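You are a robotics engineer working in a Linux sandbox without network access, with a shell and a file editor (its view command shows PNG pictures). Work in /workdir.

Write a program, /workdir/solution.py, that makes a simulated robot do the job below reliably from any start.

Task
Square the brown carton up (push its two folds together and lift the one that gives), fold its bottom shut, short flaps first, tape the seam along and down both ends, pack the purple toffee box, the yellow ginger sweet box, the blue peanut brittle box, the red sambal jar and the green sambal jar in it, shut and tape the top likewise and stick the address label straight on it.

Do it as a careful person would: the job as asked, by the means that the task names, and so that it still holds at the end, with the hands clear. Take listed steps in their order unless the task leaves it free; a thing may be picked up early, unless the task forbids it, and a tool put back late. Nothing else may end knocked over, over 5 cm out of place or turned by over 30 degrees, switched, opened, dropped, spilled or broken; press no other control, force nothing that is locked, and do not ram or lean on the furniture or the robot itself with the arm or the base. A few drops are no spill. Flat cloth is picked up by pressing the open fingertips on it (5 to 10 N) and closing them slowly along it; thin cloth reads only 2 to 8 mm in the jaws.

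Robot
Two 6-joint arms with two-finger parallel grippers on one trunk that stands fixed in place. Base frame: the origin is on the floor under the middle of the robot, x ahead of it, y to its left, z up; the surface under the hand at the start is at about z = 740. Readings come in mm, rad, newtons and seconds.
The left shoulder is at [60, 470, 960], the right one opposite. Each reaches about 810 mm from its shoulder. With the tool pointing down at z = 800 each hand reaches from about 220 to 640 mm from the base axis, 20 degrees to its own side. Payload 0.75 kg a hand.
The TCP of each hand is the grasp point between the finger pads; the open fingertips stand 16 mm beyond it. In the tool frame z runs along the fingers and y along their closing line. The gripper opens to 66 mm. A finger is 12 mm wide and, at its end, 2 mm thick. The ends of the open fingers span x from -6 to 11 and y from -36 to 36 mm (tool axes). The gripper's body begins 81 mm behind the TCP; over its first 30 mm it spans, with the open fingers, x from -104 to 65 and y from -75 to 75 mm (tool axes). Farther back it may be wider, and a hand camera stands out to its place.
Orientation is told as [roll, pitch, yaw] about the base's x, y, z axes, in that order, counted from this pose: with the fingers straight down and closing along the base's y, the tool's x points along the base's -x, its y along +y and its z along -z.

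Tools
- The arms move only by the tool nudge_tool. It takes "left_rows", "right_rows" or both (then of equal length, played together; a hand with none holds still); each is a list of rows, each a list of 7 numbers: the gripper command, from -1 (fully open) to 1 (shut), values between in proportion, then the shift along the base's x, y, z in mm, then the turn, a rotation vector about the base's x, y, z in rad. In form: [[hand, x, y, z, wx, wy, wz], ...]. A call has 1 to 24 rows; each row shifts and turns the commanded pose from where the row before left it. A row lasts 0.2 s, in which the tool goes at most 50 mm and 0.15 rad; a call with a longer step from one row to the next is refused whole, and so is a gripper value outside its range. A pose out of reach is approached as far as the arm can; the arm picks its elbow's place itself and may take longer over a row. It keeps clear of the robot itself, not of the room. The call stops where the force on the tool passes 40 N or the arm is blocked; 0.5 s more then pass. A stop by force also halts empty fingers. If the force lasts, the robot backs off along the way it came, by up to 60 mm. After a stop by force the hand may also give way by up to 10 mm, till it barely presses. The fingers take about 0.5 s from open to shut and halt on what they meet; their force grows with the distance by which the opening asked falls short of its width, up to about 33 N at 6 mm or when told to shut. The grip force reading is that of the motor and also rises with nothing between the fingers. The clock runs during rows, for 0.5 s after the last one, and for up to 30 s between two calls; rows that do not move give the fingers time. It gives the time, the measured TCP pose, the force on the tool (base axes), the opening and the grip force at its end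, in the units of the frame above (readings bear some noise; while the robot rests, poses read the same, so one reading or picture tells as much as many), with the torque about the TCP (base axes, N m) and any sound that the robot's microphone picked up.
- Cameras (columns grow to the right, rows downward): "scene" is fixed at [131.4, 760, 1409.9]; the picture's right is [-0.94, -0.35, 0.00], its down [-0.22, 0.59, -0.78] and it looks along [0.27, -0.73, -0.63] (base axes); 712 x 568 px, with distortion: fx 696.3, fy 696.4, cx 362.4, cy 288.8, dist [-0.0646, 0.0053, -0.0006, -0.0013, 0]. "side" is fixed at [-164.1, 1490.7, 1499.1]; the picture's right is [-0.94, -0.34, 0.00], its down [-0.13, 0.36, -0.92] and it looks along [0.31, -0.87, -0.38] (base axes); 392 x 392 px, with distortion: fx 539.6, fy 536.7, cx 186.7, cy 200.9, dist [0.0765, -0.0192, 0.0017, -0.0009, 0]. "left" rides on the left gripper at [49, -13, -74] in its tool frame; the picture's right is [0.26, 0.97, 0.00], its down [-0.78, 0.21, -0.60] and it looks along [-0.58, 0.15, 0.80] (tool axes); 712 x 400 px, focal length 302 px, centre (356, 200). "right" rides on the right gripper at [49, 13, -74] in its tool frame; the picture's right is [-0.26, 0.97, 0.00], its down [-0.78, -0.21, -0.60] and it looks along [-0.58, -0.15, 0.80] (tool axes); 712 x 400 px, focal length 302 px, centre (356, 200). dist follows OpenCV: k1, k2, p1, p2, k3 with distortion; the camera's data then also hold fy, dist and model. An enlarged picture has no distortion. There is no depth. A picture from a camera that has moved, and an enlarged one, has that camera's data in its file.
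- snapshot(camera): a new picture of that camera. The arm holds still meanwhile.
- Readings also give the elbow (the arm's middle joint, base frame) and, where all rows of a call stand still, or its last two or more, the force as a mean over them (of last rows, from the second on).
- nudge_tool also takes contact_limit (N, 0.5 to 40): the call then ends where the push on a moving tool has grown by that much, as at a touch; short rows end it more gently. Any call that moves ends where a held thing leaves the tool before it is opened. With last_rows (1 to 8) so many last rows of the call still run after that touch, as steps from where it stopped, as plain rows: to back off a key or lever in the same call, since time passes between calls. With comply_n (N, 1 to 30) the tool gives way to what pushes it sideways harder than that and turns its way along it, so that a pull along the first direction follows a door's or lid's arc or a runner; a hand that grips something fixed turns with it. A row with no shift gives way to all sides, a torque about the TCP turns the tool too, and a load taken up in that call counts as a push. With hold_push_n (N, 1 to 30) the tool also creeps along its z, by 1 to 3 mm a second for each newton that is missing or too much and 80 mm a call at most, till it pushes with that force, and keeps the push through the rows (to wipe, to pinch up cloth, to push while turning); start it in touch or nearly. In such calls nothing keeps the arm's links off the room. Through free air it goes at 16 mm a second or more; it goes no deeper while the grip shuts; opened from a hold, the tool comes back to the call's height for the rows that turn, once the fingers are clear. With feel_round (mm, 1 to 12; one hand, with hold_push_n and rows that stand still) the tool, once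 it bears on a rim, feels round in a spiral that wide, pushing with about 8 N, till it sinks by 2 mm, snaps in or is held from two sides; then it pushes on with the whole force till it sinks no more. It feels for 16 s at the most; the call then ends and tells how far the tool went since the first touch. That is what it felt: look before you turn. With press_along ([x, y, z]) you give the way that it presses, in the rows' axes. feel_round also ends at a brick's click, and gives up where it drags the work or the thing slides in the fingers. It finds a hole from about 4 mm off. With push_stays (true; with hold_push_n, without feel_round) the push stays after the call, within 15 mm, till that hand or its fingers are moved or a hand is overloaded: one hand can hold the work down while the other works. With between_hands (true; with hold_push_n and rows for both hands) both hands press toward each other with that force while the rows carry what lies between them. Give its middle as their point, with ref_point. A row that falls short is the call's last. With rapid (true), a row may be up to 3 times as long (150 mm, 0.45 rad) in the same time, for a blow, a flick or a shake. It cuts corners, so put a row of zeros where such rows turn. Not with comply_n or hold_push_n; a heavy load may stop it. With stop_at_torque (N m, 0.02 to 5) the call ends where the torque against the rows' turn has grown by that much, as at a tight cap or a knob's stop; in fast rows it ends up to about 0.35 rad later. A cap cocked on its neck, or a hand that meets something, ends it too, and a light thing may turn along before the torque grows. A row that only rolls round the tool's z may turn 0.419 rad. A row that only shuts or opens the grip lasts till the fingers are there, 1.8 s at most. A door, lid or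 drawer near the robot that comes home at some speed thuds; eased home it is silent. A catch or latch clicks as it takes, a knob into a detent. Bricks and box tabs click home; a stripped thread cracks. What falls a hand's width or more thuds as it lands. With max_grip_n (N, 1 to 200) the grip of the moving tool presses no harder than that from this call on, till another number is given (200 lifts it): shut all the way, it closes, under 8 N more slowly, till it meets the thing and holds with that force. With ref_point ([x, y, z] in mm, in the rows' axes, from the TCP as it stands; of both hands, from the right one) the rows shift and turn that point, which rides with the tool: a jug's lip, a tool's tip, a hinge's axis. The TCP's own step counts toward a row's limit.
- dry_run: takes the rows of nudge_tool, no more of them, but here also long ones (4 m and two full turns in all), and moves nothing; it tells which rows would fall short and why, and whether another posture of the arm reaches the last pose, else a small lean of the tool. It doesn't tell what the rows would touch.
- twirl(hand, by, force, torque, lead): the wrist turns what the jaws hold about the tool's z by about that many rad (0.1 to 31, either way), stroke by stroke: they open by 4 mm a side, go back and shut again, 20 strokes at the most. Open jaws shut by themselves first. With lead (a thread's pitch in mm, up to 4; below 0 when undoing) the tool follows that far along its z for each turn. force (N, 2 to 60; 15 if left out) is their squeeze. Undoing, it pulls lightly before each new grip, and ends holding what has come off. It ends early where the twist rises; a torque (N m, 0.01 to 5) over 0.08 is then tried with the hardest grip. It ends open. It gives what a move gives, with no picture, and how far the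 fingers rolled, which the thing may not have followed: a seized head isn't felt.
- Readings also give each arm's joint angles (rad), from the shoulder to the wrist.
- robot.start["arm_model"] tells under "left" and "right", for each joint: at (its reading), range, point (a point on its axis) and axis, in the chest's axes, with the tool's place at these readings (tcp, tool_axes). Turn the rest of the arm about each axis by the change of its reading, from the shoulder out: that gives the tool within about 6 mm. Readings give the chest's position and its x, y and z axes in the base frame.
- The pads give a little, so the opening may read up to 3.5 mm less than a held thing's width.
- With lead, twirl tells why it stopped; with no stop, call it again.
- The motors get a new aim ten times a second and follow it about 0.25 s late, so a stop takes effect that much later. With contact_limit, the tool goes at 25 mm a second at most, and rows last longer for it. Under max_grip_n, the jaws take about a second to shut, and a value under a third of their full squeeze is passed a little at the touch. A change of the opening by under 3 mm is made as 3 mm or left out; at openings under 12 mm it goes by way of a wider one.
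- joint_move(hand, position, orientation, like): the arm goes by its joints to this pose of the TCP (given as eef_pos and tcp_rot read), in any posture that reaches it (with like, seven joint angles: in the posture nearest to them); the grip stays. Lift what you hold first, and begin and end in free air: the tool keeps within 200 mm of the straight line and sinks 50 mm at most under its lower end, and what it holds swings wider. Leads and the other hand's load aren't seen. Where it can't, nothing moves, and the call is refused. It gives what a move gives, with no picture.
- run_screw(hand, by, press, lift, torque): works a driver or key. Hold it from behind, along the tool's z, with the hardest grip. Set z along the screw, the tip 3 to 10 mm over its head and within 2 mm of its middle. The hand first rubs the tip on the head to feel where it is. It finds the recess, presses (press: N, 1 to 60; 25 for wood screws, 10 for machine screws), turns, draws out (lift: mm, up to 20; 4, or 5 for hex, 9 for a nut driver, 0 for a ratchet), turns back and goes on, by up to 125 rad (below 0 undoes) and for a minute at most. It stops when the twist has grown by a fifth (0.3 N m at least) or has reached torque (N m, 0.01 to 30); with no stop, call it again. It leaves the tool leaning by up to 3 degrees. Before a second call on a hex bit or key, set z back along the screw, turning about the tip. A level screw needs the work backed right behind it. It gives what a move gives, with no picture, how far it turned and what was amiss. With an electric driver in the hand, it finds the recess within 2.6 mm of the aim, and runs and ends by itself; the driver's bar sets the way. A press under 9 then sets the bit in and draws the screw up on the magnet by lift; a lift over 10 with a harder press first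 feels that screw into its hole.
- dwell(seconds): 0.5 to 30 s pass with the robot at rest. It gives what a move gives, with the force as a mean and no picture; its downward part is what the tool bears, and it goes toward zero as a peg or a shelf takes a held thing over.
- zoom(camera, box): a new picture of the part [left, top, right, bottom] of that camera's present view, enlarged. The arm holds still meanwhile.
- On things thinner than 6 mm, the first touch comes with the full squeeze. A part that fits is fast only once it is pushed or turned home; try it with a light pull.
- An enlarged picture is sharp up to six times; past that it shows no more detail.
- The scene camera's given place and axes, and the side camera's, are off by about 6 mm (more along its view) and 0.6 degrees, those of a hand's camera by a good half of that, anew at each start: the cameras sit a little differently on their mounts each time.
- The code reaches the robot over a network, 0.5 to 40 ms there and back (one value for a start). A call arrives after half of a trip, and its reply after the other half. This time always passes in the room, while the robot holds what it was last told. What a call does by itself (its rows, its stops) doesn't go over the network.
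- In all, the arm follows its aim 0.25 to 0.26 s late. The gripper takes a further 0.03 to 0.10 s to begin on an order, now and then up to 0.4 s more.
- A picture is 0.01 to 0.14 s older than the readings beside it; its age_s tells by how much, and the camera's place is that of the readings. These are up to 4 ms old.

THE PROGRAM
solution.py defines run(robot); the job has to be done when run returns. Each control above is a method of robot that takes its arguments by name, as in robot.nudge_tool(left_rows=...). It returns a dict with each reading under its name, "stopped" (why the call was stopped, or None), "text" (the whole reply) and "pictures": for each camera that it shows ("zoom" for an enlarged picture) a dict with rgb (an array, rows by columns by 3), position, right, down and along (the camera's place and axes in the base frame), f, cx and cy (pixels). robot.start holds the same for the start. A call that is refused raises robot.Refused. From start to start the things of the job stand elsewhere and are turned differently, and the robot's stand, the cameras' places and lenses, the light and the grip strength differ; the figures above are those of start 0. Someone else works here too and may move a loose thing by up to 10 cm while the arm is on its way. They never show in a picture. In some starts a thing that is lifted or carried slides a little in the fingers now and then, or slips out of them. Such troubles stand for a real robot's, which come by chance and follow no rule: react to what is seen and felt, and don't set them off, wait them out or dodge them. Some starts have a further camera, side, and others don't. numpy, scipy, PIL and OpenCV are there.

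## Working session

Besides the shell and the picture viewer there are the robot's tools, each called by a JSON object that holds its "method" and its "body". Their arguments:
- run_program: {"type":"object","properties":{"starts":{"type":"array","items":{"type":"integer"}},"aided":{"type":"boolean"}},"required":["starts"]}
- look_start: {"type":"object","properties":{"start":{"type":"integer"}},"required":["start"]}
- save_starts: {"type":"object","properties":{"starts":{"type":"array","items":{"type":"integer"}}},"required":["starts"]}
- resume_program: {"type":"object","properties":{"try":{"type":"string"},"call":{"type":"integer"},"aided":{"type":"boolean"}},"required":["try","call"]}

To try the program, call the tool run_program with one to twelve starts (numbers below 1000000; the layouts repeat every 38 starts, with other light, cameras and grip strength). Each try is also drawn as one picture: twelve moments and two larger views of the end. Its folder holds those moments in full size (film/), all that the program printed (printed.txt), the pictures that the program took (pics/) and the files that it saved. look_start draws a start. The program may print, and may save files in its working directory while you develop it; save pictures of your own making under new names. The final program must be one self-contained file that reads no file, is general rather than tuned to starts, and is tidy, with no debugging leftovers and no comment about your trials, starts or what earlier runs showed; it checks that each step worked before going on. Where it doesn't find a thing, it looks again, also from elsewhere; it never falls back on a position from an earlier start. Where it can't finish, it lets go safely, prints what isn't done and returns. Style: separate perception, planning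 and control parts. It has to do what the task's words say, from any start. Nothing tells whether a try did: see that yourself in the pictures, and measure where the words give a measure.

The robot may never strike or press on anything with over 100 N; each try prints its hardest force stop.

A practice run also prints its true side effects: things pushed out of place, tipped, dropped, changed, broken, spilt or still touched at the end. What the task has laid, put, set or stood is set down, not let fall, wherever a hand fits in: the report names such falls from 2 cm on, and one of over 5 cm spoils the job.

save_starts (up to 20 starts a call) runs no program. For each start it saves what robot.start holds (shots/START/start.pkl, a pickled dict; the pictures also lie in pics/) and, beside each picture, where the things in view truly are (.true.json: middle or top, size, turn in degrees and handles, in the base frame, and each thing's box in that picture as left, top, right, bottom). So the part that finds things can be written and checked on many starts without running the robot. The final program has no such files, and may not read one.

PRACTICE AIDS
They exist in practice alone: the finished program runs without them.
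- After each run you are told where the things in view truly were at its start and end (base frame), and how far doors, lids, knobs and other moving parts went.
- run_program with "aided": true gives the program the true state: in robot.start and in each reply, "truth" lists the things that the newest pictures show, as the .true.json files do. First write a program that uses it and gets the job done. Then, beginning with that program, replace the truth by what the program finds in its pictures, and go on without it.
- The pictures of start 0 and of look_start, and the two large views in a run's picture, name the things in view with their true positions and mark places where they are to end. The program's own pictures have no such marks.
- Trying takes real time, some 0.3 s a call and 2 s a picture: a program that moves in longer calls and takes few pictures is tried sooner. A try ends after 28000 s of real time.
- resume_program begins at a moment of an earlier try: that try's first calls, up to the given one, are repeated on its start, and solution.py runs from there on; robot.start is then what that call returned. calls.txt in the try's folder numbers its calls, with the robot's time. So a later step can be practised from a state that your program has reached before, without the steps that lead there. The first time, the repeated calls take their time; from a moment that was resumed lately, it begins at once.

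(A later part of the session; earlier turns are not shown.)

View /workdir/dev/v.png

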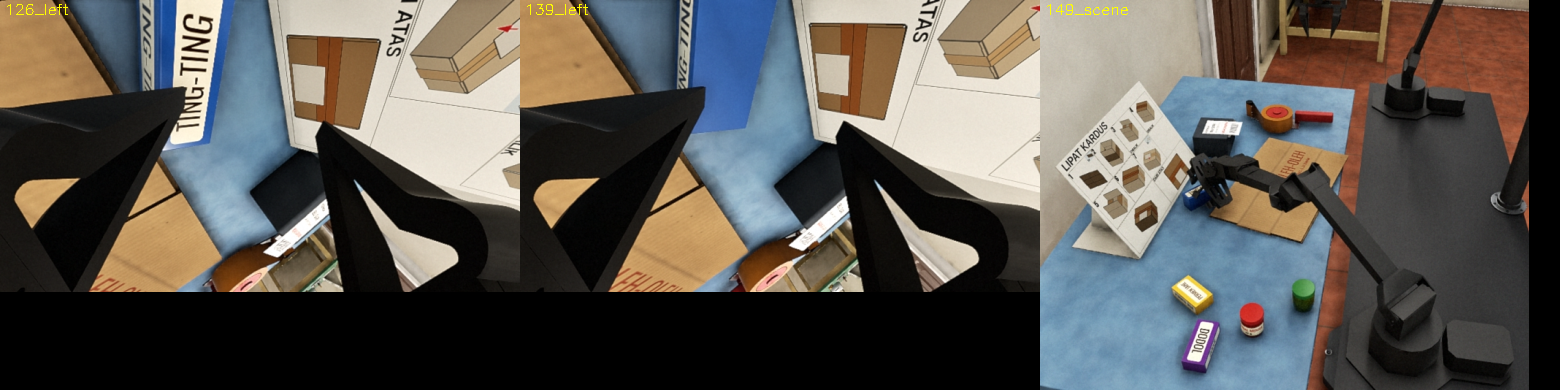

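```bash
cd /workdir; wc -l src/*; cat dev/wrap.py; cat dev/r.sh dev/build.sh
```

```text
   207 src/10_geometry.py
   199 src/20_perception.py
   230 src/22_models.py
   123 src/24_carton.py
   214 src/30_planning.py
   189 src/32_hands.py
   289 src/40_control.py
    92 src/44_taping.py
   202 src/50_job.py
    82 src/52_square.py
   125 src/54_flaps.py
    82 src/56_tape.py
    59 src/58_move.py
    41 src/60_pack.py
    62 src/62_label.py
    19 src/90_steps.py
  2215 total
"""development wrapper: counts calls, keeps the truth, pickles the job after each step"""
import sys,pickle,time,traceback,glob
import sol
from sol import *
np.set_printoptions(precision=1,suppress=True,linewidth=170)
TRUTH={};FRESH=set()
class Proxy:
    def __init__(s,r,n=0): s._r=r;s.n=n;s.start=r.start;s.Refused=r.Refused;s.t=r.start.get('time',0);s.note(r.start)
    def note(s,o):
        if 'truth' in o:
            FRESH.clear()
            for t in o['truth']: TRUTH[t['name']]=t;FRESH.add(t['name'])
        s.t=o.get('time',s.t);return o
    def __getattr__(s,k):
        f=getattr(s._r,k)
        def g(**kw):
            s.n+=1;o=s.note(f(**kw))
            ex=[l for l in o['text'].split('\n') if 'reach' in l or 'short' in l or l.startswith('heard') and 'rip' not in l]
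            if o.get('stopped') or ex: print(f'  [{s.n}]',o.get('stopped') or '',' / '.join(ex)[:200])
            return o
        return g
REC=[]
_take=Rig.take
def take(self,reply):
    _take(self,reply)
    for a in self.arms:
        if a.sent is not None: REC.append((a.side,a.sent.copy(),a.q.copy(),a.force.copy(),np.array(reply[a.side+'_wrist_torque'])))
        if a.sent is not None and not reply.get('stopped'):
            lag=norm(a.read_pose(a.sent)[0]-a.read_pose(a.q)[0])
            if lag>72 and not getattr(a,"idle",0): print(f'  LAG {a.side} {lag:.0f}')
Rig.take=take
def save(job,name):
    pickle.dump(REC,open('rec.pkl','wb'))
    r=job.rig.robot;held=[o for o in vars(job).values() if getattr(o,'robot',None) is r]
    for o in held: o.robot=None
    pickle.dump((job,r.n,TRUTH),open(f'st_{name}.pkl','wb'))
    for o in held: o.robot=r
def load(spec):
    run,name=spec.split(':');return pickle.load(open(glob.glob(f'/workdir/runs/{run}*/st_{name}.pkl')[0],'rb'))
def tcarton():
    T=TRUTH;c=T.get('brown carton')
    if not c: return ''
    g=lambda n:(f"{T['brown carton '+n]['now']:.0f}" if 'brown carton '+n in T else '?')+('' if 'brown carton '+n in FRESH else '~')
    return f"T{[int(x) for x in c['centre']]} {c['yaw']:.0f}/{c['tilt']} w{g('left wall')},{g('right wall')} B "+' '.join(g(a+' bottom flap') for a in ('left','right','front','back'))+' T '+' '.join(g(a+' top flap') for a in ('left','right','front','back'))
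def tthings(job):
    o=''
    for t in job.place.goods+[job.place.blank]:
        n=t.name if 'flat' not in t.name else 'brown carton';T=TRUTH.get(n)
        if T: o+=f" {n[:4]}{t.place[:2].round()}{(t.place-vec(*T['centre'])-(heading(T['yaw']*DEG)*85 if 'brown' in n else 0))[:2].round()}{'' if n in FRESH else '~'}"
    return o.replace('.','')
def wall():
    w=[(TRUTH[n]['now'] if 'back' not in n else 180-TRUTH[n]['now']) for n in ('brown carton left wall','brown carton right wall','brown carton back wall') if n in FRESH]
    return w[0] if w else -1
def peek():
    sol.JOB.rig.robot.snapshot(camera='scene')
def sq(tag,val,miss):
    j=sol.JOB;I=lambda v:np.round(v).astype(int)
    if tag in 'lawe': peek()
    c=TRUTH['brown carton'];print(tag,val,'R',I(j.right.where),miss,I(j.right.force),'L',I(j.left.where),I(j.left.force),f"th{wall():.0f} t{c['tilt']}",I(c['centre']),c['yaw'])
def mcarton(c=None):
    c=c or sol.JOB.place.carton;I=lambda v:np.round(v).astype(int)
    return f'M{I(c.centre)} yaw{c.yaw/DEG:.0f} cor{c.corner/DEG:.0f} up{I(c.upper/DEG)} lo{I(c.lower/DEG)} sh{getattr(c,"share",0):.2f}'
def seen():
    print('  ',mcarton(),'|',tcarton())
def local(arm):
    c=sol.JOB.place.carton;I=lambda v:np.round(v).astype(int);return f"{arm.side[0].upper()}{I((arm.where-c.centre)@c.axes)}m{I(arm.miss@c.axes)}F{I(arm.force@c.axes)}"
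def fl(tag):
    j=sol.JOB;peek();print(' ',tag,local(j.left),local(j.right),tcarton())
def say(*a): print('  ',*[round(float(x),2) if isinstance(x,(float,np.floating)) else x for x in a])
def true_frame():
    c=TRUTH['brown carton'];m=sol.JOB.place.carton;yaw=m.yaw+wrap(c['yaw']*DEG-m.yaw,np.pi);R=rot_z(yaw);p=vec(*c['centre'])
    return p+R[:,1]*85*np.sign((m.centre-p)@R[:,1]),R
def tp(tag):
    j=sol.JOB;peek();r=j.right;o=''
    if 'red tape gun' in FRESH:
        g=TRUTH['red tape gun'];C=vec(*g['centre']);G=r.now[1]@j.gun_hand.seat[1]
        G=rot(cross(G@unit([93.6,17,0]),unit(C-vec(*g['handles'][0]))))@G;p,R=true_frame()
        o=f"true{np.round((C+G@vec(141,-50,0)-p)@R).astype(int)} ax{np.round(G[:,2]@R/DEG).astype(int)[[0,2]]} t{np.arctan2(G[:,0]@R[:,0],-G[2,0])/DEG:.0f}"
    t=tcarton().split(' T ')[0]
    print(' ',np.round(tag).astype(int) if isinstance(tag,tuple) else tag,local(r).split('F')[0],'f',r.felt@j.place.carton.axes,o,f'w{r.width:.0f}',t.split(' w')[0],news())
HEARD=[0]
def news():
    h=sol.JOB.rig.heard;o=h[HEARD[0]:];HEARD[0]=len(h);return o.replace('heard:','')
def snap(*c):
    for x in c: sol.JOB.rig.robot.snapshot(camera=x)
def main(robot,resume=None,until=None,then=None,steps=None):
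    sys.stdout=open('log.txt','w',buffering=1);t0=time.time();todo=list(Job.STEPS)
    if resume:
        job,n,T=load(resume);TRUTH.update(T);p=Proxy(robot,n)
        for o in vars(job).values():
            if hasattr(o,'robot'): o.robot=p
        for a in job.rig.arms: a.read(robot.start);a.held_width=getattr(a,'held_width',0)
        name=resume.split(':')[1]
        if not hasattr(job,'work'): job.work=WORK_PLACES[0]
        name={'place_blank':'clear_room'}.get(name,name)
        if name=='pack': job.place.goods=[]
        if job.place.label.place[0]>850: job.place.label.place=at_height(T['address label']['centre'],TABLE)
        if name in todo: todo=todo[todo.index(name)+1:]
    else: p=Proxy(robot);job=Job(p)
    if steps is not None: todo=steps
    sol.DEV=sys.modules[__name__];sol.JOB=job
    try:
        for name in todo:
            getattr(job,name)();save(job,name);print(f'== {name} call {p.n} sim {p.t:.0f} real {time.time()-t0:.0f}',tcarton())
            if name==until: break
        if then: then(job);save(job,'then');print('== then',p.n)
    except Exception:
        import traceback as tb;e=sys.exc_info();print('FAIL',repr(e[1])[:160],'@',' > '.join(f'{f.name}:{f.lineno}' for f in tb.extract_tb(e[2])[1:]));save(job,'fail');print('== fail',p.n)
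        for c in ('scene',): p.snapshot(camera=c);print(tcarton())
def zoom(half=150):
    j=sol.JOB;v=j.eyes.look('scene');px,d=v.project(j.place.carton.centre);h=half*v.focal[0]/d
    j.rig.robot.zoom(camera='scene',box=[int(x) for x in np.clip((px[0]-h*1.2,px[1]-h,px[0]+h*1.2,px[1]+h),0,(711,567,711,567))])
def cl(pose):
    j=sol.JOB;peek();T=TRUTH;I=lambda v:np.round(v).astype(int)
    f=[T[n] for n in FRESH if 'back' in n and 'flap' in n or 'front' in n and 'flap' in n];w=[T[n] for n in FRESH if 'wall' in n]
    if not f or not w or 'brown carton' not in FRESH: return print('  ?')
    s=vec(*f[0]['axis']);s*=np.sign(s@pose[1][:,0]);z=vec(*w[0]['axis']);z*=np.sign(z@pose[1][:,2]);R=frame(z,x=s);c=vec(*T['brown carton']['centre'])+R[:,1]*86.8
    p,A=j.left.now;tips=[(p+A@vec(2.5,k*34,16)-c)@R for k in (-1,1)]
    print('  err',I(c-pose[0]),'rot',I(rotvec(R@pose[1].T)@pose[1]/DEG),'L',I(tips[0]),I(tips[1]),'R',I((j.right.where-c)@R),'F',I(j.left.force),I(j.right.force))
def pk(tag,thing):
    j=sol.JOB;snap('left' if tag=='out' else 'scene');T=TRUTH[thing.name];c=j.place.carton
    if tag=='slip': return print('  SLIP',thing.name,j.left.where,T['centre'],T['yaw'],T['tilt'],thing.name in FRESH)
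    I=lambda v:np.round(v).astype(int)
    print(' ',thing.name[:4],tag,local(j.left),f'w{j.left.width:.0f}',I((vec(*T['centre'])-c.centre)@c.axes),T['yaw'],T['tilt'],'' if thing.name in FRESH else '~',tcarton().split(' w')[0])

def zoomat(p,half=110,src='scene'):
    j=sol.JOB;v=j.eyes.look(src);px,d=v.project(p);h=half*v.focal[0]/d
    j.rig.robot.zoom(camera=src,box=[int(x) for x in np.clip((px[0]-h*1.2,px[1]-h,px[0]+h*1.2,px[1]+h),0,(711,567,711,567))])
def lb(tag):
    j=sol.JOB;r=j.right;I=lambda v:np.round(v).astype(int);zoomat(r.where+r.now[1][:,2]*30 if tag!='end' else j.place.carton.centre+Z*50);T=TRUTH['address label']
    print(' ',tag,'R',I(r.where),I(r.miss),I(r.force),f'w{r.width:.1f}',I(T['centre']),T['yaw'],T['tilt'],T['foot_top_z'],'' if 'address label' in FRESH else '~',I(TRUTH['label feeder']['centre']),news())
def wallzoom(k=-1):
    c=sol.JOB.place.carton;zoomat(c.at(110*k,0,35),70)
#!/bin/bash
# r.sh "run:step ..." [until]: solution.py resumes from the saved job of the same start
cat > /workdir/solution.py <<F
import sys,os;sys.path.insert(0,'/workdir/dev')
from wrap import *
def run(robot):
    s=os.getcwd().split('_')[-1];spec=[x for x in "$1".split() if glob.glob(f'/workdir/runs/{x.split(":")[0]}_{s}')]
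    main(robot,resume=spec[0].replace(':',f'_{s}:') if spec else None,until="$2" or None)
F
bash /workdir/dev/build.sh
#!/bin/bash
cd /workdir; cat src/[0-9]*.py > dev/sol.py; python3 -c "import ast;ast.parse(open('dev/sol.py').read())"
```

```bash
cd /workdir; cat src/10_geometry.py src/30_planning.py src/32_hands.py
```

```text
"""Set up a carton, pack it, tape it and label it with two arms.

The file has five parts: geometry and kinematics, perception, planning, control and the job itself.
Lengths are in mm, angles in rad and forces in N. A pose is a pair (position, rotation matrix).
"""
import itertools
import re

import cv2
import numpy as np
from scipy.optimize import minimize
from scipy.spatial import cKDTree
from scipy.spatial.transform import Rotation

# ======================================================================================================
# Geometry and kinematics
# ======================================================================================================

DEG = np.pi / 180
X, Y, Z = np.eye(3)
TABLE = 740.0
SIDES = ("left", "right")


class Trouble(Exception):
    """A step did not work out."""


class Touch(Trouble):
    """An arm has met something."""


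class Astray(Trouble):
    """A tool has slid off what it pressed on."""


class Slip(Trouble):
    """What a hand held has left it."""


def vec(*values):
    return np.array(values, float)


def norm(v):
    return float(np.linalg.norm(v))


def unit(v):
    return np.asarray(v, float) / np.linalg.norm(v)


def flat(v):
    return vec(v[0], v[1], 0)


def at_height(p, z):
    return vec(p[0], p[1], z)


def cross(a, b):
    return np.array([a[1] * b[2] - a[2] * b[1], a[2] * b[0] - a[0] * b[2], a[0] * b[1] - a[1] * b[0]])


def wrap(angle, period=2 * np.pi):
    return (angle + period / 2) % period - period / 2


def rot(v):
    """The matrix of a rotation vector."""
    return cv2.Rodrigues(np.asarray(v, float))[0]


def rotvec(matrix):
    return Rotation.from_matrix(matrix).as_rotvec()


def rot_y(a):
    c, s = np.cos(a), np.sin(a)
    return np.array([[c, 0, s], [0, 1, 0], [-s, 0, c]])


def rot_z(a):
    c, s = np.cos(a), np.sin(a)
    return np.array([[c, -s, 0], [s, c, 0], [0, 0, 1]])


def heading(yaw):
    return vec(np.cos(yaw), np.sin(yaw), 0)


def mix(a, b, angle):
    """The direction that is turned by the angle from a toward b."""
    return a * np.cos(angle) + b * np.sin(angle)


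def frame(z, y=None, x=None):
    """Axes with the given z, and with y or x as near as can be to the one given."""
    z = unit(z)
    if y is None:
        y = cross(z, x)
    y = unit(y - z * (y @ z))
    return np.column_stack([cross(y, z), y, z])


def blend(a, b, t):
    """The pose that lies the share t of the way from a to b."""
    return a[0] + (b[0] - a[0]) * t, rot(rotvec(b[1] @ a[1].T) * t) @ a[1]


def shifted(pose, by):
    return pose[0] + by, pose[1]


def turned(pose, matrix, about):
    return about + matrix @ (pose[0] - about), matrix @ pose[1]


def placed(point, axes, local):
    """The pose with these axes that has its own point `local` at `point`."""
    return point - axes @ local, axes


def chained(pose, local):
    """The pose that is `local` in the frame of `pose`."""
    return pose[0] + pose[1] @ local[0], pose[1] @ local[1]


def inverse(pose):
    return -pose[1].T @ pose[0], pose[1].T


def box_corners(size):
    return np.array(list(itertools.product((-0.5, 0.5), repeat=3))) * size


UPPER_ARM, FOREARM, WRIST, ELBOW_OFFSET = 305.9, 300.0, 199.8, 0.1965
JOINT_LOW = vec(-3.0, -1.76, 0.42, -3.0, -1.78, -3.0)
JOINT_HIGH = vec(3.0, 1.17, 3.03, 3.0, 2.14, 3.0)
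TIP = vec(2.5, 0, 16)


class Kinematics:
    """One arm. Joint angles are as they are read; `zero` is what the true angles have beyond that."""

    def __init__(self, side):
        self.sign = 1 if side == "right" else -1
        self.shoulder = vec(60, -470 * self.sign, 960)
        self.zero = np.zeros(6)

    def chain(self, q):
        """TCP, tool axes, elbow, wrist and the six joint axes at the true angles q."""
        base = rot_z(self.sign * q[0])
        elbow = self.shoulder + (base @ rot_y(q[1] + ELBOW_OFFSET))[:, 2] * UPPER_ARM
        fore = base @ rot_y(q[1] + q[2])
        wrist = elbow + fore[:, 2] * FOREARM
        rolled = fore @ rot_z(self.sign * q[3])
        tool = rolled @ rot_y(q[4]) @ rot_z(self.sign * q[5])
        axes = [Z * self.sign, base[:, 1], base[:, 1], fore[:, 2] * self.sign, rolled[:, 1], tool[:, 2] * self.sign]
        return wrist + tool[:, 2] * WRIST, tool, elbow, wrist, axes

    def pose(self, q):
        return self.chain(q + self.zero)[:2]

    def read_pose(self, q):
        """The pose that the robot itself reckons from these angles."""
        return self.chain(q)[:2]

    def solutions(self, pose):
        """The joint angles for a pose, with the wrist bent forward and backward; none if out of reach."""
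        reach = pose[0] - pose[1][:, 2] * WRIST - self.shoulder
        d, r = norm(reach), np.hypot(*reach[:2])
        if not 30 < d < UPPER_ARM + FOREARM - 0.1:
            return []
        turn = np.arctan2(reach[1], reach[0])
        upper = np.arctan2(r, reach[2]) - np.arccos((UPPER_ARM ** 2 + d * d - FOREARM ** 2) / (2 * UPPER_ARM * d))
        fore = np.arctan2(r - UPPER_ARM * np.sin(upper), reach[2] - UPPER_ARM * np.cos(upper))
        fore = upper + (fore - upper) % (2 * np.pi)
        m = (rot_z(turn) @ rot_y(fore)).T @ pose[1]
        return [vec(self.sign * turn, upper - ELBOW_OFFSET, fore - upper + ELBOW_OFFSET,
                    self.sign * np.arctan2(b * m[1, 2], b * m[0, 2]), b * np.arccos(np.clip(m[2, 2], -1, 1)),
                    self.sign * np.arctan2(b * m[2, 1], -b * m[2, 0])) - self.zero for b in (1, -1)]

    def nearest(self, start, pose, point=TIP):
        """Angles near `start` that bring the tool's `point` to where the pose has it, and the axes nearly."""
        q, goal = start.copy(), pose[0] + pose[1] @ point
        for _ in range(30):
            p, tool, elbow, wrist, axes = self.chain(q + self.zero)
            p = p + tool @ point
            pivots = (self.shoulder, self.shoulder, elbow, wrist, wrist, wrist)
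            jacobian = np.array([np.r_[cross(a, p - o), 150 * a] for a, o in zip(axes, pivots)]).T
            miss = np.r_[goal - p, 150 * rotvec(pose[1] @ tool.T)]
            pull, normal = jacobian.T @ miss + 50 * (start - q), jacobian.T @ jacobian + 50 * np.eye(6)
            step = np.linalg.solve(normal, pull)
            held = (q <= JOINT_LOW) & (step < 0) | (q >= JOINT_HIGH) & (step > 0)
            if held.any():
                step = np.linalg.solve(normal + np.diag(held * 1e10), pull)
            q = np.clip(q + step * min(1, 0.3 / (np.abs(step).max() + 1e-9)), JOINT_LOW, JOINT_HIGH)
            if np.abs(step).max() < 2e-4:
                break
        return q


def joint_margin(q):
    return float(np.minimum(q - JOINT_LOW, JOINT_HIGH - q).min())


# ======================================================================================================
# Planning
# ======================================================================================================

class Block:
    """An upright box that the arms keep clear of."""

    def __init__(self, centre, size, yaw=0.0):
        self.centre, self.half, self.axes = np.asarray(centre, float), np.asarray(size, float) / 2, rot_z(yaw)

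    def distance(self, points):
        beyond = np.abs((points - self.centre) @ self.axes) - self.half
        return np.linalg.norm(np.maximum(beyond, 0), axis=1) + np.minimum(beyond.max(axis=1), 0)


class Cloud:
    """Points seen on something that the arms keep clear of."""

    def __init__(self, points):
        self.tree = cKDTree(points)

    def distance(self, points):
        return self.tree.query(points)[0] - 15


TABLE_BLOCK = Block((600, 0, TABLE - 200), (1000, 3000, 400))
STAND = [Block((0, 0, 700), (260, 1200, 280)), Block((-160, 0, 1100), (200, 240, 700))]


def hand_balls(gap):
    """Balls (x, y, z, radius in the tool frame) that cover a hand whose fingers are `gap` apart."""
    finger = [(2.5, 2, 11, 6), (2.5, 5, -2, 10), (2.5, 9, -20, 13), (2.5, 14, -40, 17), (2.5, 19, -64, 21)]
    body = [(0, 56, -96, 22), (0, -56, -96, 22), (0, 22, -98, 25), (0, -22, -98, 25), (30, 0, -100, 22),
            (55, 9, -85, 17), (55, -9, -85, 17), (-50, 0, -118, 26), (-86, 0, -117, 28), (0, 0, -140, 42),
            (0, 0, -190, 46)]
    return np.array([(x, s * (y + gap / 2), z, r) for x, y, z, r in finger for s in (1, -1)] + body, float)


def hand_clearance(pose, gap, obstacles):
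    balls = hand_balls(gap)
    points = pose[0] + balls[:, :3] @ pose[1].T
    return min(float((o.distance(points) - balls[:, 3]).min()) for o in obstacles)


def arm_balls(arm, q):
    """Centres and radii of balls that cover an arm and its load."""
    p, tool, elbow, wrist, _ = arm.chain(q + arm.zero)
    hand = np.vstack([hand_balls(arm.width), arm.load])
    links = [wrist + (elbow - wrist) * t for t in (0.2, 0.4, 0.6, 0.8, 1)] + [(elbow + arm.shoulder) / 2]
    return np.vstack([p + hand[:, :3] @ tool.T, links]), np.r_[hand[:, 3], 42, 42, 44, 46, 55, 50]


def arm_clearance(arm, q, obstacles, other=None):
    """How far the arm stays from the obstacles, and from the balls of the other arm."""
    points, radii = arm_balls(arm, q)
    least = min(float((o.distance(points) - radii).min()) for o in obstacles)
    if other is not None:
        apart = np.linalg.norm(points[:, None] - other[0][None], axis=2) - radii[:, None] - other[1][None]
        least = min(least, float(apart.min()) - 10)
    return least


def joint_distance(a, b):
    return float(np.abs((a - b) * (1, 1, 0.8, 0.4, 0.5, 0.25)).max())


def plan_route(arm, goal, obstacles, other, wanted=35.0):
    """Joint waypoints that take the arm to `goal` through free air."""
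    rng = np.random.default_rng(0)
    ends = [arm_clearance(arm, q, obstacles, other) for q in (arm.q, goal)]

    def free(a, b):
        for t in np.linspace(0, 1, int(joint_distance(a, b) / 0.05) + 2):
            q = a + (b - a) * t
            allowed = min(wanted, *(c - 4 + 60 * joint_distance(q, e) for c, e in zip(ends, (arm.q, goal))))
            if arm_clearance(arm, q, obstacles, other) < allowed:
                return False
        return True

    def raised(q, by):
        return arm.nearest(q, shifted(arm.pose(q), by))

    if free(arm.q, goal):
        return [goal]
    for height in (60, 130, 200, 280):
        first, last = raised(arm.q, Z * height), raised(goal, Z * height)
        for way in ([first, goal], [last, goal], [first, last, goal]):
            if all(free(a, b) for a, b in zip([arm.q] + way, way)):
                return way
    for attempt in range(150):
        first, last = (raised(q, rng.normal(0, 50, 3) + Z * 90) for q in (arm.q, goal))
        middle = np.clip((first + last) / 2 + rng.normal(0, 0.2 + attempt / 250, 6), JOINT_LOW, JOINT_HIGH)
        way = [first, middle, last, goal]
        if all(free(a, b) for a, b in zip([arm.q] + way, way)):
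            return way
    raise Trouble("no free way for an arm")


def posture_for(arm, poses, tolerance=0.12):
    """Joint angles at the first of the poses from which the arm can pass through them all, and their cost."""
    best = (None, np.inf)
    reach = poses[0][0] - poses[0][1][:, 2] * WRIST - arm.shoulder
    within = shifted(poses[0], -unit(reach) * max(0.0, norm(reach) - 590))
    for seed in arm.solutions(within):
        q, first, cost = np.clip(seed, JOINT_LOW, JOINT_HIGH), None, 0.3 * (seed[4] < 0)
        worst = 0.0
        for pose in poses:
            q = arm.nearest(q, pose)
            first = q if first is None else first
            got = arm.pose(q)
            miss = max(norm(rotvec(got[1] @ pose[1].T)), norm(got[0] + got[1] @ TIP - pose[0] - pose[1] @ TIP) / 30)
            worst = max(worst, np.inf if miss > tolerance else 5 * miss + max(0, 0.25 - joint_margin(q))
                        + 2 * max(0, 0.3 - abs(q[4])))
        if cost + worst < best[1]:
            best = (first, cost + worst)
    return best


def best_way(arm, ways, obstacles=(), gap=66.0, wanted=12.0, tolerance=0.12):
    """Of several (cost, poses, anything), the one that suits the arm best: its poses, the rest and its first angles."""
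    rated = []
    for cost, poses, extra in ways:
        clear = min(hand_clearance(pose, gap, obstacles) for pose in poses) if obstacles else wanted
        if clear > -6:
            rated.append((cost + max(0.0, wanted - clear) / 8, poses, extra))
    best = (np.inf, None)
    for cost, poses, extra in sorted(rated, key=lambda way: way[0]):
        if cost >= best[0]:
            break
        q, strain = posture_for(arm, poses, tolerance)
        if q is not None:
            total = cost + strain + 0.1 * joint_distance(q, arm.q) + 0.2 * max(0.0, abs(q[3]) - 1.2)
            if total < best[0] and arm_clearance(arm, q, STAND) > 5:
                best = (total, (poses, extra, q))
    if best[1] is None:
        raise Trouble("no way for the hand to get there")
    return best[1]


def leaning(yaw, lean):
    """Tool axes with x toward the yaw, and the fingers leaning from straight down toward it."""
    return frame(mix(-Z, heading(yaw), lean), x=heading(yaw))


def viewing_ways(arm, point, distance=130):
    """Poses, as (cost, [pose], None), from which the arm's camera looks down on a point between the open fingers."""
    outward = unit(flat(point - arm.shoulder))
    for lean, turn in itertools.product((0, 20, 35, 50), range(0, 360, 45)):
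        pose = placed(point, frame(mix(-Z, outward, lean * DEG), x=rot_z(turn * DEG) @ outward), vec(-25, 0, distance))
        yield 3 + 3 * unit(pose[1] @ (-74, 0, distance + 74))[2], [pose], None


def end_viewing_ways(arm, carton, end):
    """Poses from which the arm's camera sees an end wall of the shut carton and half of its top."""
    outward, wall = unit(flat(carton.centre - arm.shoulder)), carton.axes[:, 0] * end
    for lean, turn, away in itertools.product((0, 15, 30), (0, 20, -20), (50, 35)):
        axes = frame(mix(-Z, outward, lean * DEG), x=rot_z(turn * DEG) @ wall)
        yield lean / 40 + abs(turn) / 50 + (50 - away) / 40, [(carton.at(end * (END + away), 0, TOP + 45), axes)], None


def grasp_ways(thing, leans):
    """Ways down onto a piece of goods, as (cost, [above, at], roll). `leans` lists (lean, roll, cost)."""
    for yaw in np.arange(0, 2 * np.pi, np.pi / 8) if thing.round else (thing.yaw, thing.yaw + np.pi):
        for lean, roll, cost in leans:
            grip = thing.place + Z * (44 if thing.round else 24 + 14 * abs(roll))
            axes = rot(heading(yaw) * roll) @ leaning(yaw, lean)
            yield cost, [(at_height(grip, thing.level + 108), axes), (grip, axes)], heading(yaw) * roll


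LEANS = [(lean * DEG, 0.0, abs(lean) / 80) for lean in (0, -15, 15, -30, 30, -42, 42)]
FAR_LEANS = [(lean, roll * DEG, cost + abs(roll) / 15) for lean, _, cost in LEANS for roll in (0, 12, -12, 24, -24, 35, -35)]


def can_grasp(arm, thing, leans, obstacles, tolerance=0.12):
    try:
        best_way(arm, grasp_ways(thing, leans), obstacles, tolerance=tolerance)
    except Trouble:
        return False
    return True


def dragging_ways(arm, track):
    """Ways, as (cost, [above, ...], None), of a fingertip on its half of the flat carton along a track of (place, yaw)."""
    for lean, inward, ahead in itertools.product((5, 20, 30, 40, 50), (0, 35), (0, 35)):
        spots = [centre + rot_z(yaw) @ vec((135 - inward) * arm.sign, ahead, 12) for centre, yaw in track]
        axes = leaning(np.arctan2(*(arm.shoulder - spots[3])[1::-1]), -lean * DEG)
        yield abs(lean - 20) / 60 + (inward + ahead) / 100, [placed(p, axes, TIP) for p in [spots[0] + Z * 85] + spots], None


def in_the_way(thing, zones):
    outline = np.array([(x, y, 0) for x in (-0.5, 0, 0.5) for y in (-0.5, 0, 0.5)]) * thing.size * (0.85 if thing.round else 1)
    return min(zone.distance(thing.place + outline @ rot_z(thing.yaw).T).min() for zone in zones)


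def parking_places(thing, place, shoulder, zones):
    """Free places (cost, point, yaw) for a piece of goods outside the zones, the best first."""
    others = [other.block() for other in place.goods if other is not thing] + [place.clutter] * (place.clutter is not None)
    places = []
    for x, y in itertools.product(np.arange(place.low[0], 640, 15), np.arange(250, place.high[1], 15)):
        point = vec(x, y, TABLE)
        radius = norm(flat(point - shoulder))
        for yaw in (0, np.pi / 2) if 230 < radius < 560 else ():
            body, jaws = (point + Z * 20 + np.array([(a, b, 0) for a in (-1, 0, 1) for b in (-1, 0, 1)]) * half @ rot_z(yaw).T
                          for half in (thing.size / 2, vec(15, 52, 0)))
            room = min((body[:, :2] - place.low).min() - 12, (place.high - body[:, :2]).min() - 12,
                       *(zone.distance(body).min() for zone in zones),
                       *(other.distance(np.vstack([body, jaws])).min() - 8 for other in others))
            if room > 0:
                crowding = sum(max(0, 32 - other.distance(body).min()) for other in others)
                places.append((max(0, 12 - room) / 12 + crowding / 12 + max(0, radius - 480) / 100
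                               + norm(point - thing.place) / 600 - min(room, 40) / 400, point, yaw))
    return sorted(places, key=lambda entry: entry[0])


class FoldHands:
    """Poses of the two hands at the folds of the flat carton; u runs from the left fold to the right one.

    The right hand leans so that its outer fingertip is `bite` lower than the inner one, which lies on the carton.
    """

    GAP = 30

    def __init__(self, left, right, blank, bite):
        self.left, self.right = left, right
        self.u = heading(BLANK_YAW + wrap(blank.yaw - BLANK_YAW, np.pi))
        self.v, self.steep = cross(Z, self.u), np.arccos(bite / self.GAP) / DEG
        left.point = vec(2.5, -2 * np.sign(self.stop(Z)[1][:, 1] @ self.u), 16)
        right.point = vec(2.5, self.GAP / 2 * np.sign(self.lifter(Z)[1][:, 1] @ self.u), 16)

    def stop(self, point, slope=52):
        return placed(point, frame(mix(self.u, -Z, slope * DEG), x=-self.v), self.left.point)

    def lifter(self, point, slope=None, lean=0):
        axes = frame(mix(-self.u, -Z, (slope or self.steep) * DEG), x=-self.v)
        return placed(point, rot(self.u * lean * DEG) @ axes, self.right.point)

    def on_arc(self, hinge, degrees, more=0):
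        return self.lifter(hinge + mix(self.u, Z, degrees * DEG) * (2 * HALF_WIDTH + more),
                           np.interp(degrees, (45, 90), (72, 83)), np.interp(degrees, (90, 135), (0, -18)))


class FlapHand:
    """Poses in which a fingertip lies on the outer face of one of the carton's upper flaps.

    `stances` tells, for some angles of the flap, how far the hand leans outward and along the hinge. With a gap,
    the flap begins between the fingers; without, the shut fingers push with their edge.
    """

    def __init__(self, arm, carton, k, gap, offset, stances, flip=1):
        self.arm, self.carton, self.k, self.gap, self.offset, self.flip = arm, carton, k, gap, offset, flip
        self.stances, self.degrees = np.transpose(stances), carton.upper[k] / DEG - 12

    def pose(self, degrees, radius=66.0, lean=None):
        hinge, onward, normal = self.carton.flap(self.k, degrees * DEG)
        _, outward, along = self.carton.side(self.k)
        usual, slant = (np.interp(degrees, self.stances[0], row) for row in self.stances[1:])
        down = -Z - outward * np.tan((usual if lean is None else lean) * DEG) - along * np.tan(slant * DEG)
        spot = hinge + onward * radius + normal * BOARD + along * self.offset
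        if self.gap:
            return placed(spot, frame(down, y=outward * self.flip), vec(2.5, self.flip * self.gap / 2, 16))
        return placed(spot, frame(down, x=-outward), vec(np.interp(degrees, (50, 100), (10, -5)), 0, 16))

    def resistance(self, degrees):
        """The force that the hand has to exert."""
        return -self.carton.flap(self.k, degrees * DEG)[2] * (4.5 if self.k in SHORT else 7.0)



class GunHand:
    """Poses of the tool that holds the tape gun."""

    BALLS = np.array([(20, 0, 29, 45), (35, 9, 29, 56), (-110, -17, 29, 22), (-145, -17, 29, 18), (100, -25, 29, 35), (141, -50, 29, 28)])

    def __init__(self, arm, seat):
        self.seat = seat
        arm.hold(np.c_[seat[0] + self.BALLS[:, :3] @ seat[1].T, self.BALLS[:, 3]], 4.6, seat[0] + seat[1] @ ROLLER)

    def lying(self, gun):
        return chained((gun.place, rot_z(gun.yaw)), inverse(self.seat))

    def rolling(self, carton, along, up, degrees):
        """The roller is over the seam's line, and the gun points down, turned by `degrees` toward the far end."""
        s = carton.axes[:, 0]
        x, y = mix(-Z, s, degrees * DEG), mix(s, Z, degrees * DEG)
        return chained(placed(carton.at(along, 0, up), np.column_stack([x, y, cross(x, y)]), ROLLER), inverse(self.seat))


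def anchor_pose(carton):
    """Where the shut left fingers hold the carton down and leave the seam free."""
    s, n = carton.axes[:, 0], carton.axes[:, 1]
    return placed(carton.at(-45, 60, TOP), frame(-Z - n * 0.85 + s * 0.25, y=n), TIP)


class Clamp:
    """Poses in which the hands squeeze the long walls: two fingertips of the left hand against one of the right."""

    def __init__(self, along, up):
        self.spot = vec(along, 0, up)

    def left(self, pose, pitch, away=0.0):
        centre, axes = pose
        n = axes[:, 1]
        return placed(centre + axes @ self.spot + n * (HALF_WIDTH + BOARD + 3 + away),
                      frame(mix(-n, -axes[:, 2], pitch * DEG), y=-axes[:, 0]), TIP)

    def right(self, pose, away=0.0):
        centre, axes = pose
        n = axes[:, 1]
        return placed(centre + axes @ self.spot - n * (HALF_WIDTH + BOARD + 3 + away),
                      frame(mix(mix(n, cross(Z, n), 22 * DEG), -Z, 40 * DEG), x=cross(Z, n)), TIP)


def sliding(carton, place, yaw):
    """Poses of the carton on its way over the table to a place."""
    end = at_height(place, carton.centre[2]), rot_z(yaw)
    return [blend(carton.pose, end, t) for t in np.linspace(0, 1, 7)[1:]]


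def turning_over(pose, spot):
    """Poses of the carton, each with the angle turned, while its far end goes up and over."""
    corners = box_corners(vec(250, 180, 2 * HALF_HEIGHT + FLAP + BOARD)) - Z * (FLAP - BOARD) / 2 - spot
    for t in np.linspace(0, 1, 17)[1:]:
        angle = np.interp(t, (1 / 8, 7 / 8), (0, np.pi))
        axes = pose[1] @ rot_y(-angle)
        height = TABLE - (corners @ axes.T)[:, 2].min() + np.interp(t, (0, 1 / 8, 7 / 8, 1), (0, 35, 35, 0))
        yield placed(at_height(pose[0], height), axes, spot), angle


FLOOR = TABLE + 2 * BOARD


class Slot:
    """A place in the carton. The hand is too wide to come down upright beside a wall.

    So it leans toward the middle: along the seam by the way it has taken the thing, and across it by tilting the
    thing, which rocks back when it is let go. It comes down `spare` beyond the place, with its camera toward `facing`.
    """

    def __init__(self, along, across, tilt, lean, spare, facing, level=FLOOR):
        self.along, self.across, self.tilt, self.lean = along, across, tilt * DEG, lean * DEG
        self.spare, self.facing, self.level = spare, facing, level

    def way(self, carton, thing, held, aside=0.0):
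        """Tool poses above the carton, on its floor before the place, and at the place."""
        s, n = carton.axes[:, 0], carton.axes[:, 1]
        axes = rot_z(carton.yaw) @ held[1].T
        axes = axes if axes[:, 0] @ s * self.facing > 0 else rot_z(np.pi) @ axes
        height = (thing.size[1] * np.sin(self.tilt) + thing.size[2] * np.cos(self.tilt)) / 2
        middle, tilt = at_height(carton.at(self.along, self.across, 0), self.level + height), s * self.tilt * np.sign(self.across)
        at = placed(middle, rot(tilt) @ axes, held[0] + held[1][:, 2] * thing.size[2] / 2)
        offset = s * self.spare + n * (aside - (at[0] - at[1][:, 2] * 85 - carton.centre) @ n)
        above = shifted(turned(at, rot(-tilt * 0.8), middle), offset + Z * (205 + FLOOR - self.level))
        return [above] + [shifted(at, offset + Z * lift) for lift in (120, 22, 7)] + [shifted(at, Z * 3), at]


SLOTS = {"red": Slot(-87, 37, 22, 24, 8, -1), "green": Slot(-87, -37, 22, 24, 8, -1), "purple": Slot(-2, 30, 19, 0, 12, 1),
         "blue": Slot(0, -42, 24, 0, 12, 1), "yellow": Slot(-12, 40, 22, 0, 0, -1, FLOOR + 32)}


class LabelHand:
    """Poses of the tool that pinches one end of the label, which hangs from the fingertips by its free length."""

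    PITCH, DROOP, BITE, FREE = 35 * DEG, 12 * DEG, 12.0, 102.0

    def __init__(self, turn, flip):
        self.axes = frame(mix(X, -Z, self.PITCH), y=Z * flip) @ rot_y(turn * DEG)

    def pose(self, tip, onward, steeper=0):
        return placed(tip, frame(Z, x=onward) @ rot_y(steeper * DEG) @ self.axes, TIP)

    def taking(self, label, onward):
        at = self.pose(label.place + Z * (label.size[2] + 3) - onward * (label.size[1] / 2 - self.BITE), onward)
        return [shifted(at, -onward * 35), at]

    def laying(self, end, onward):
        """From above the place, by way of the free end's first touch at `end`, until the label lies flat."""
        arc = [end + mix(-onward, Z, angle) * (self.FREE - 2) for angle in np.linspace(self.PITCH + self.DROOP, 3 * DEG, 7)]
        return [self.pose(tip, onward) for tip in [arc[0] + Z * 40, arc[0] + Z * 12] + arc]

    def load(self):
        return np.array([(*(TIP + self.axes.T @ (mix(X, -Z, self.PITCH + self.DROOP) * r)), 40) for r in (30, 80)])


def label_ways(place):
    """Ways, as (cost, [before, at], hand), to the end of the label that sticks out of the feeder."""
    return [(abs(turn) / 25, hand.taking(place.label, place.behind_label()), hand) for turn in (0, 15, -15, 30, -30)
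            for flip in (1, -1) for hand in [LabelHand(turn, flip)]]


WORK_PLACES = [vec(x, y, TABLE) for x, y in ((405, -90), (390, -80), (375, -70), (390, -45), (372, -45), (360, -25))]
WORK_YAW = -38 * DEG


def choose_work_place(place):
    """The first place for shutting the carton at which the tape gun and the hand that takes the label have room."""
    def room(point):
        carton = Carton(point + Z * (HALF_HEIGHT + BOARD), rot_z(WORK_YAW), np.pi / 2).changed(upper=np.pi / 2, lower=np.pi / 2)
        gun = np.array([carton.at(along, across, -20) for along in (124, 170, 215) for across in (-40, 0, 40)])
        hand = max(min(hand_clearance(pose, 40, [carton]) for pose in poses) for _, poses, _ in label_ways(place))
        return min(place.feeder().distance(gun).min(), hand - 15, 15)

    return max(WORK_PLACES, key=room)
```

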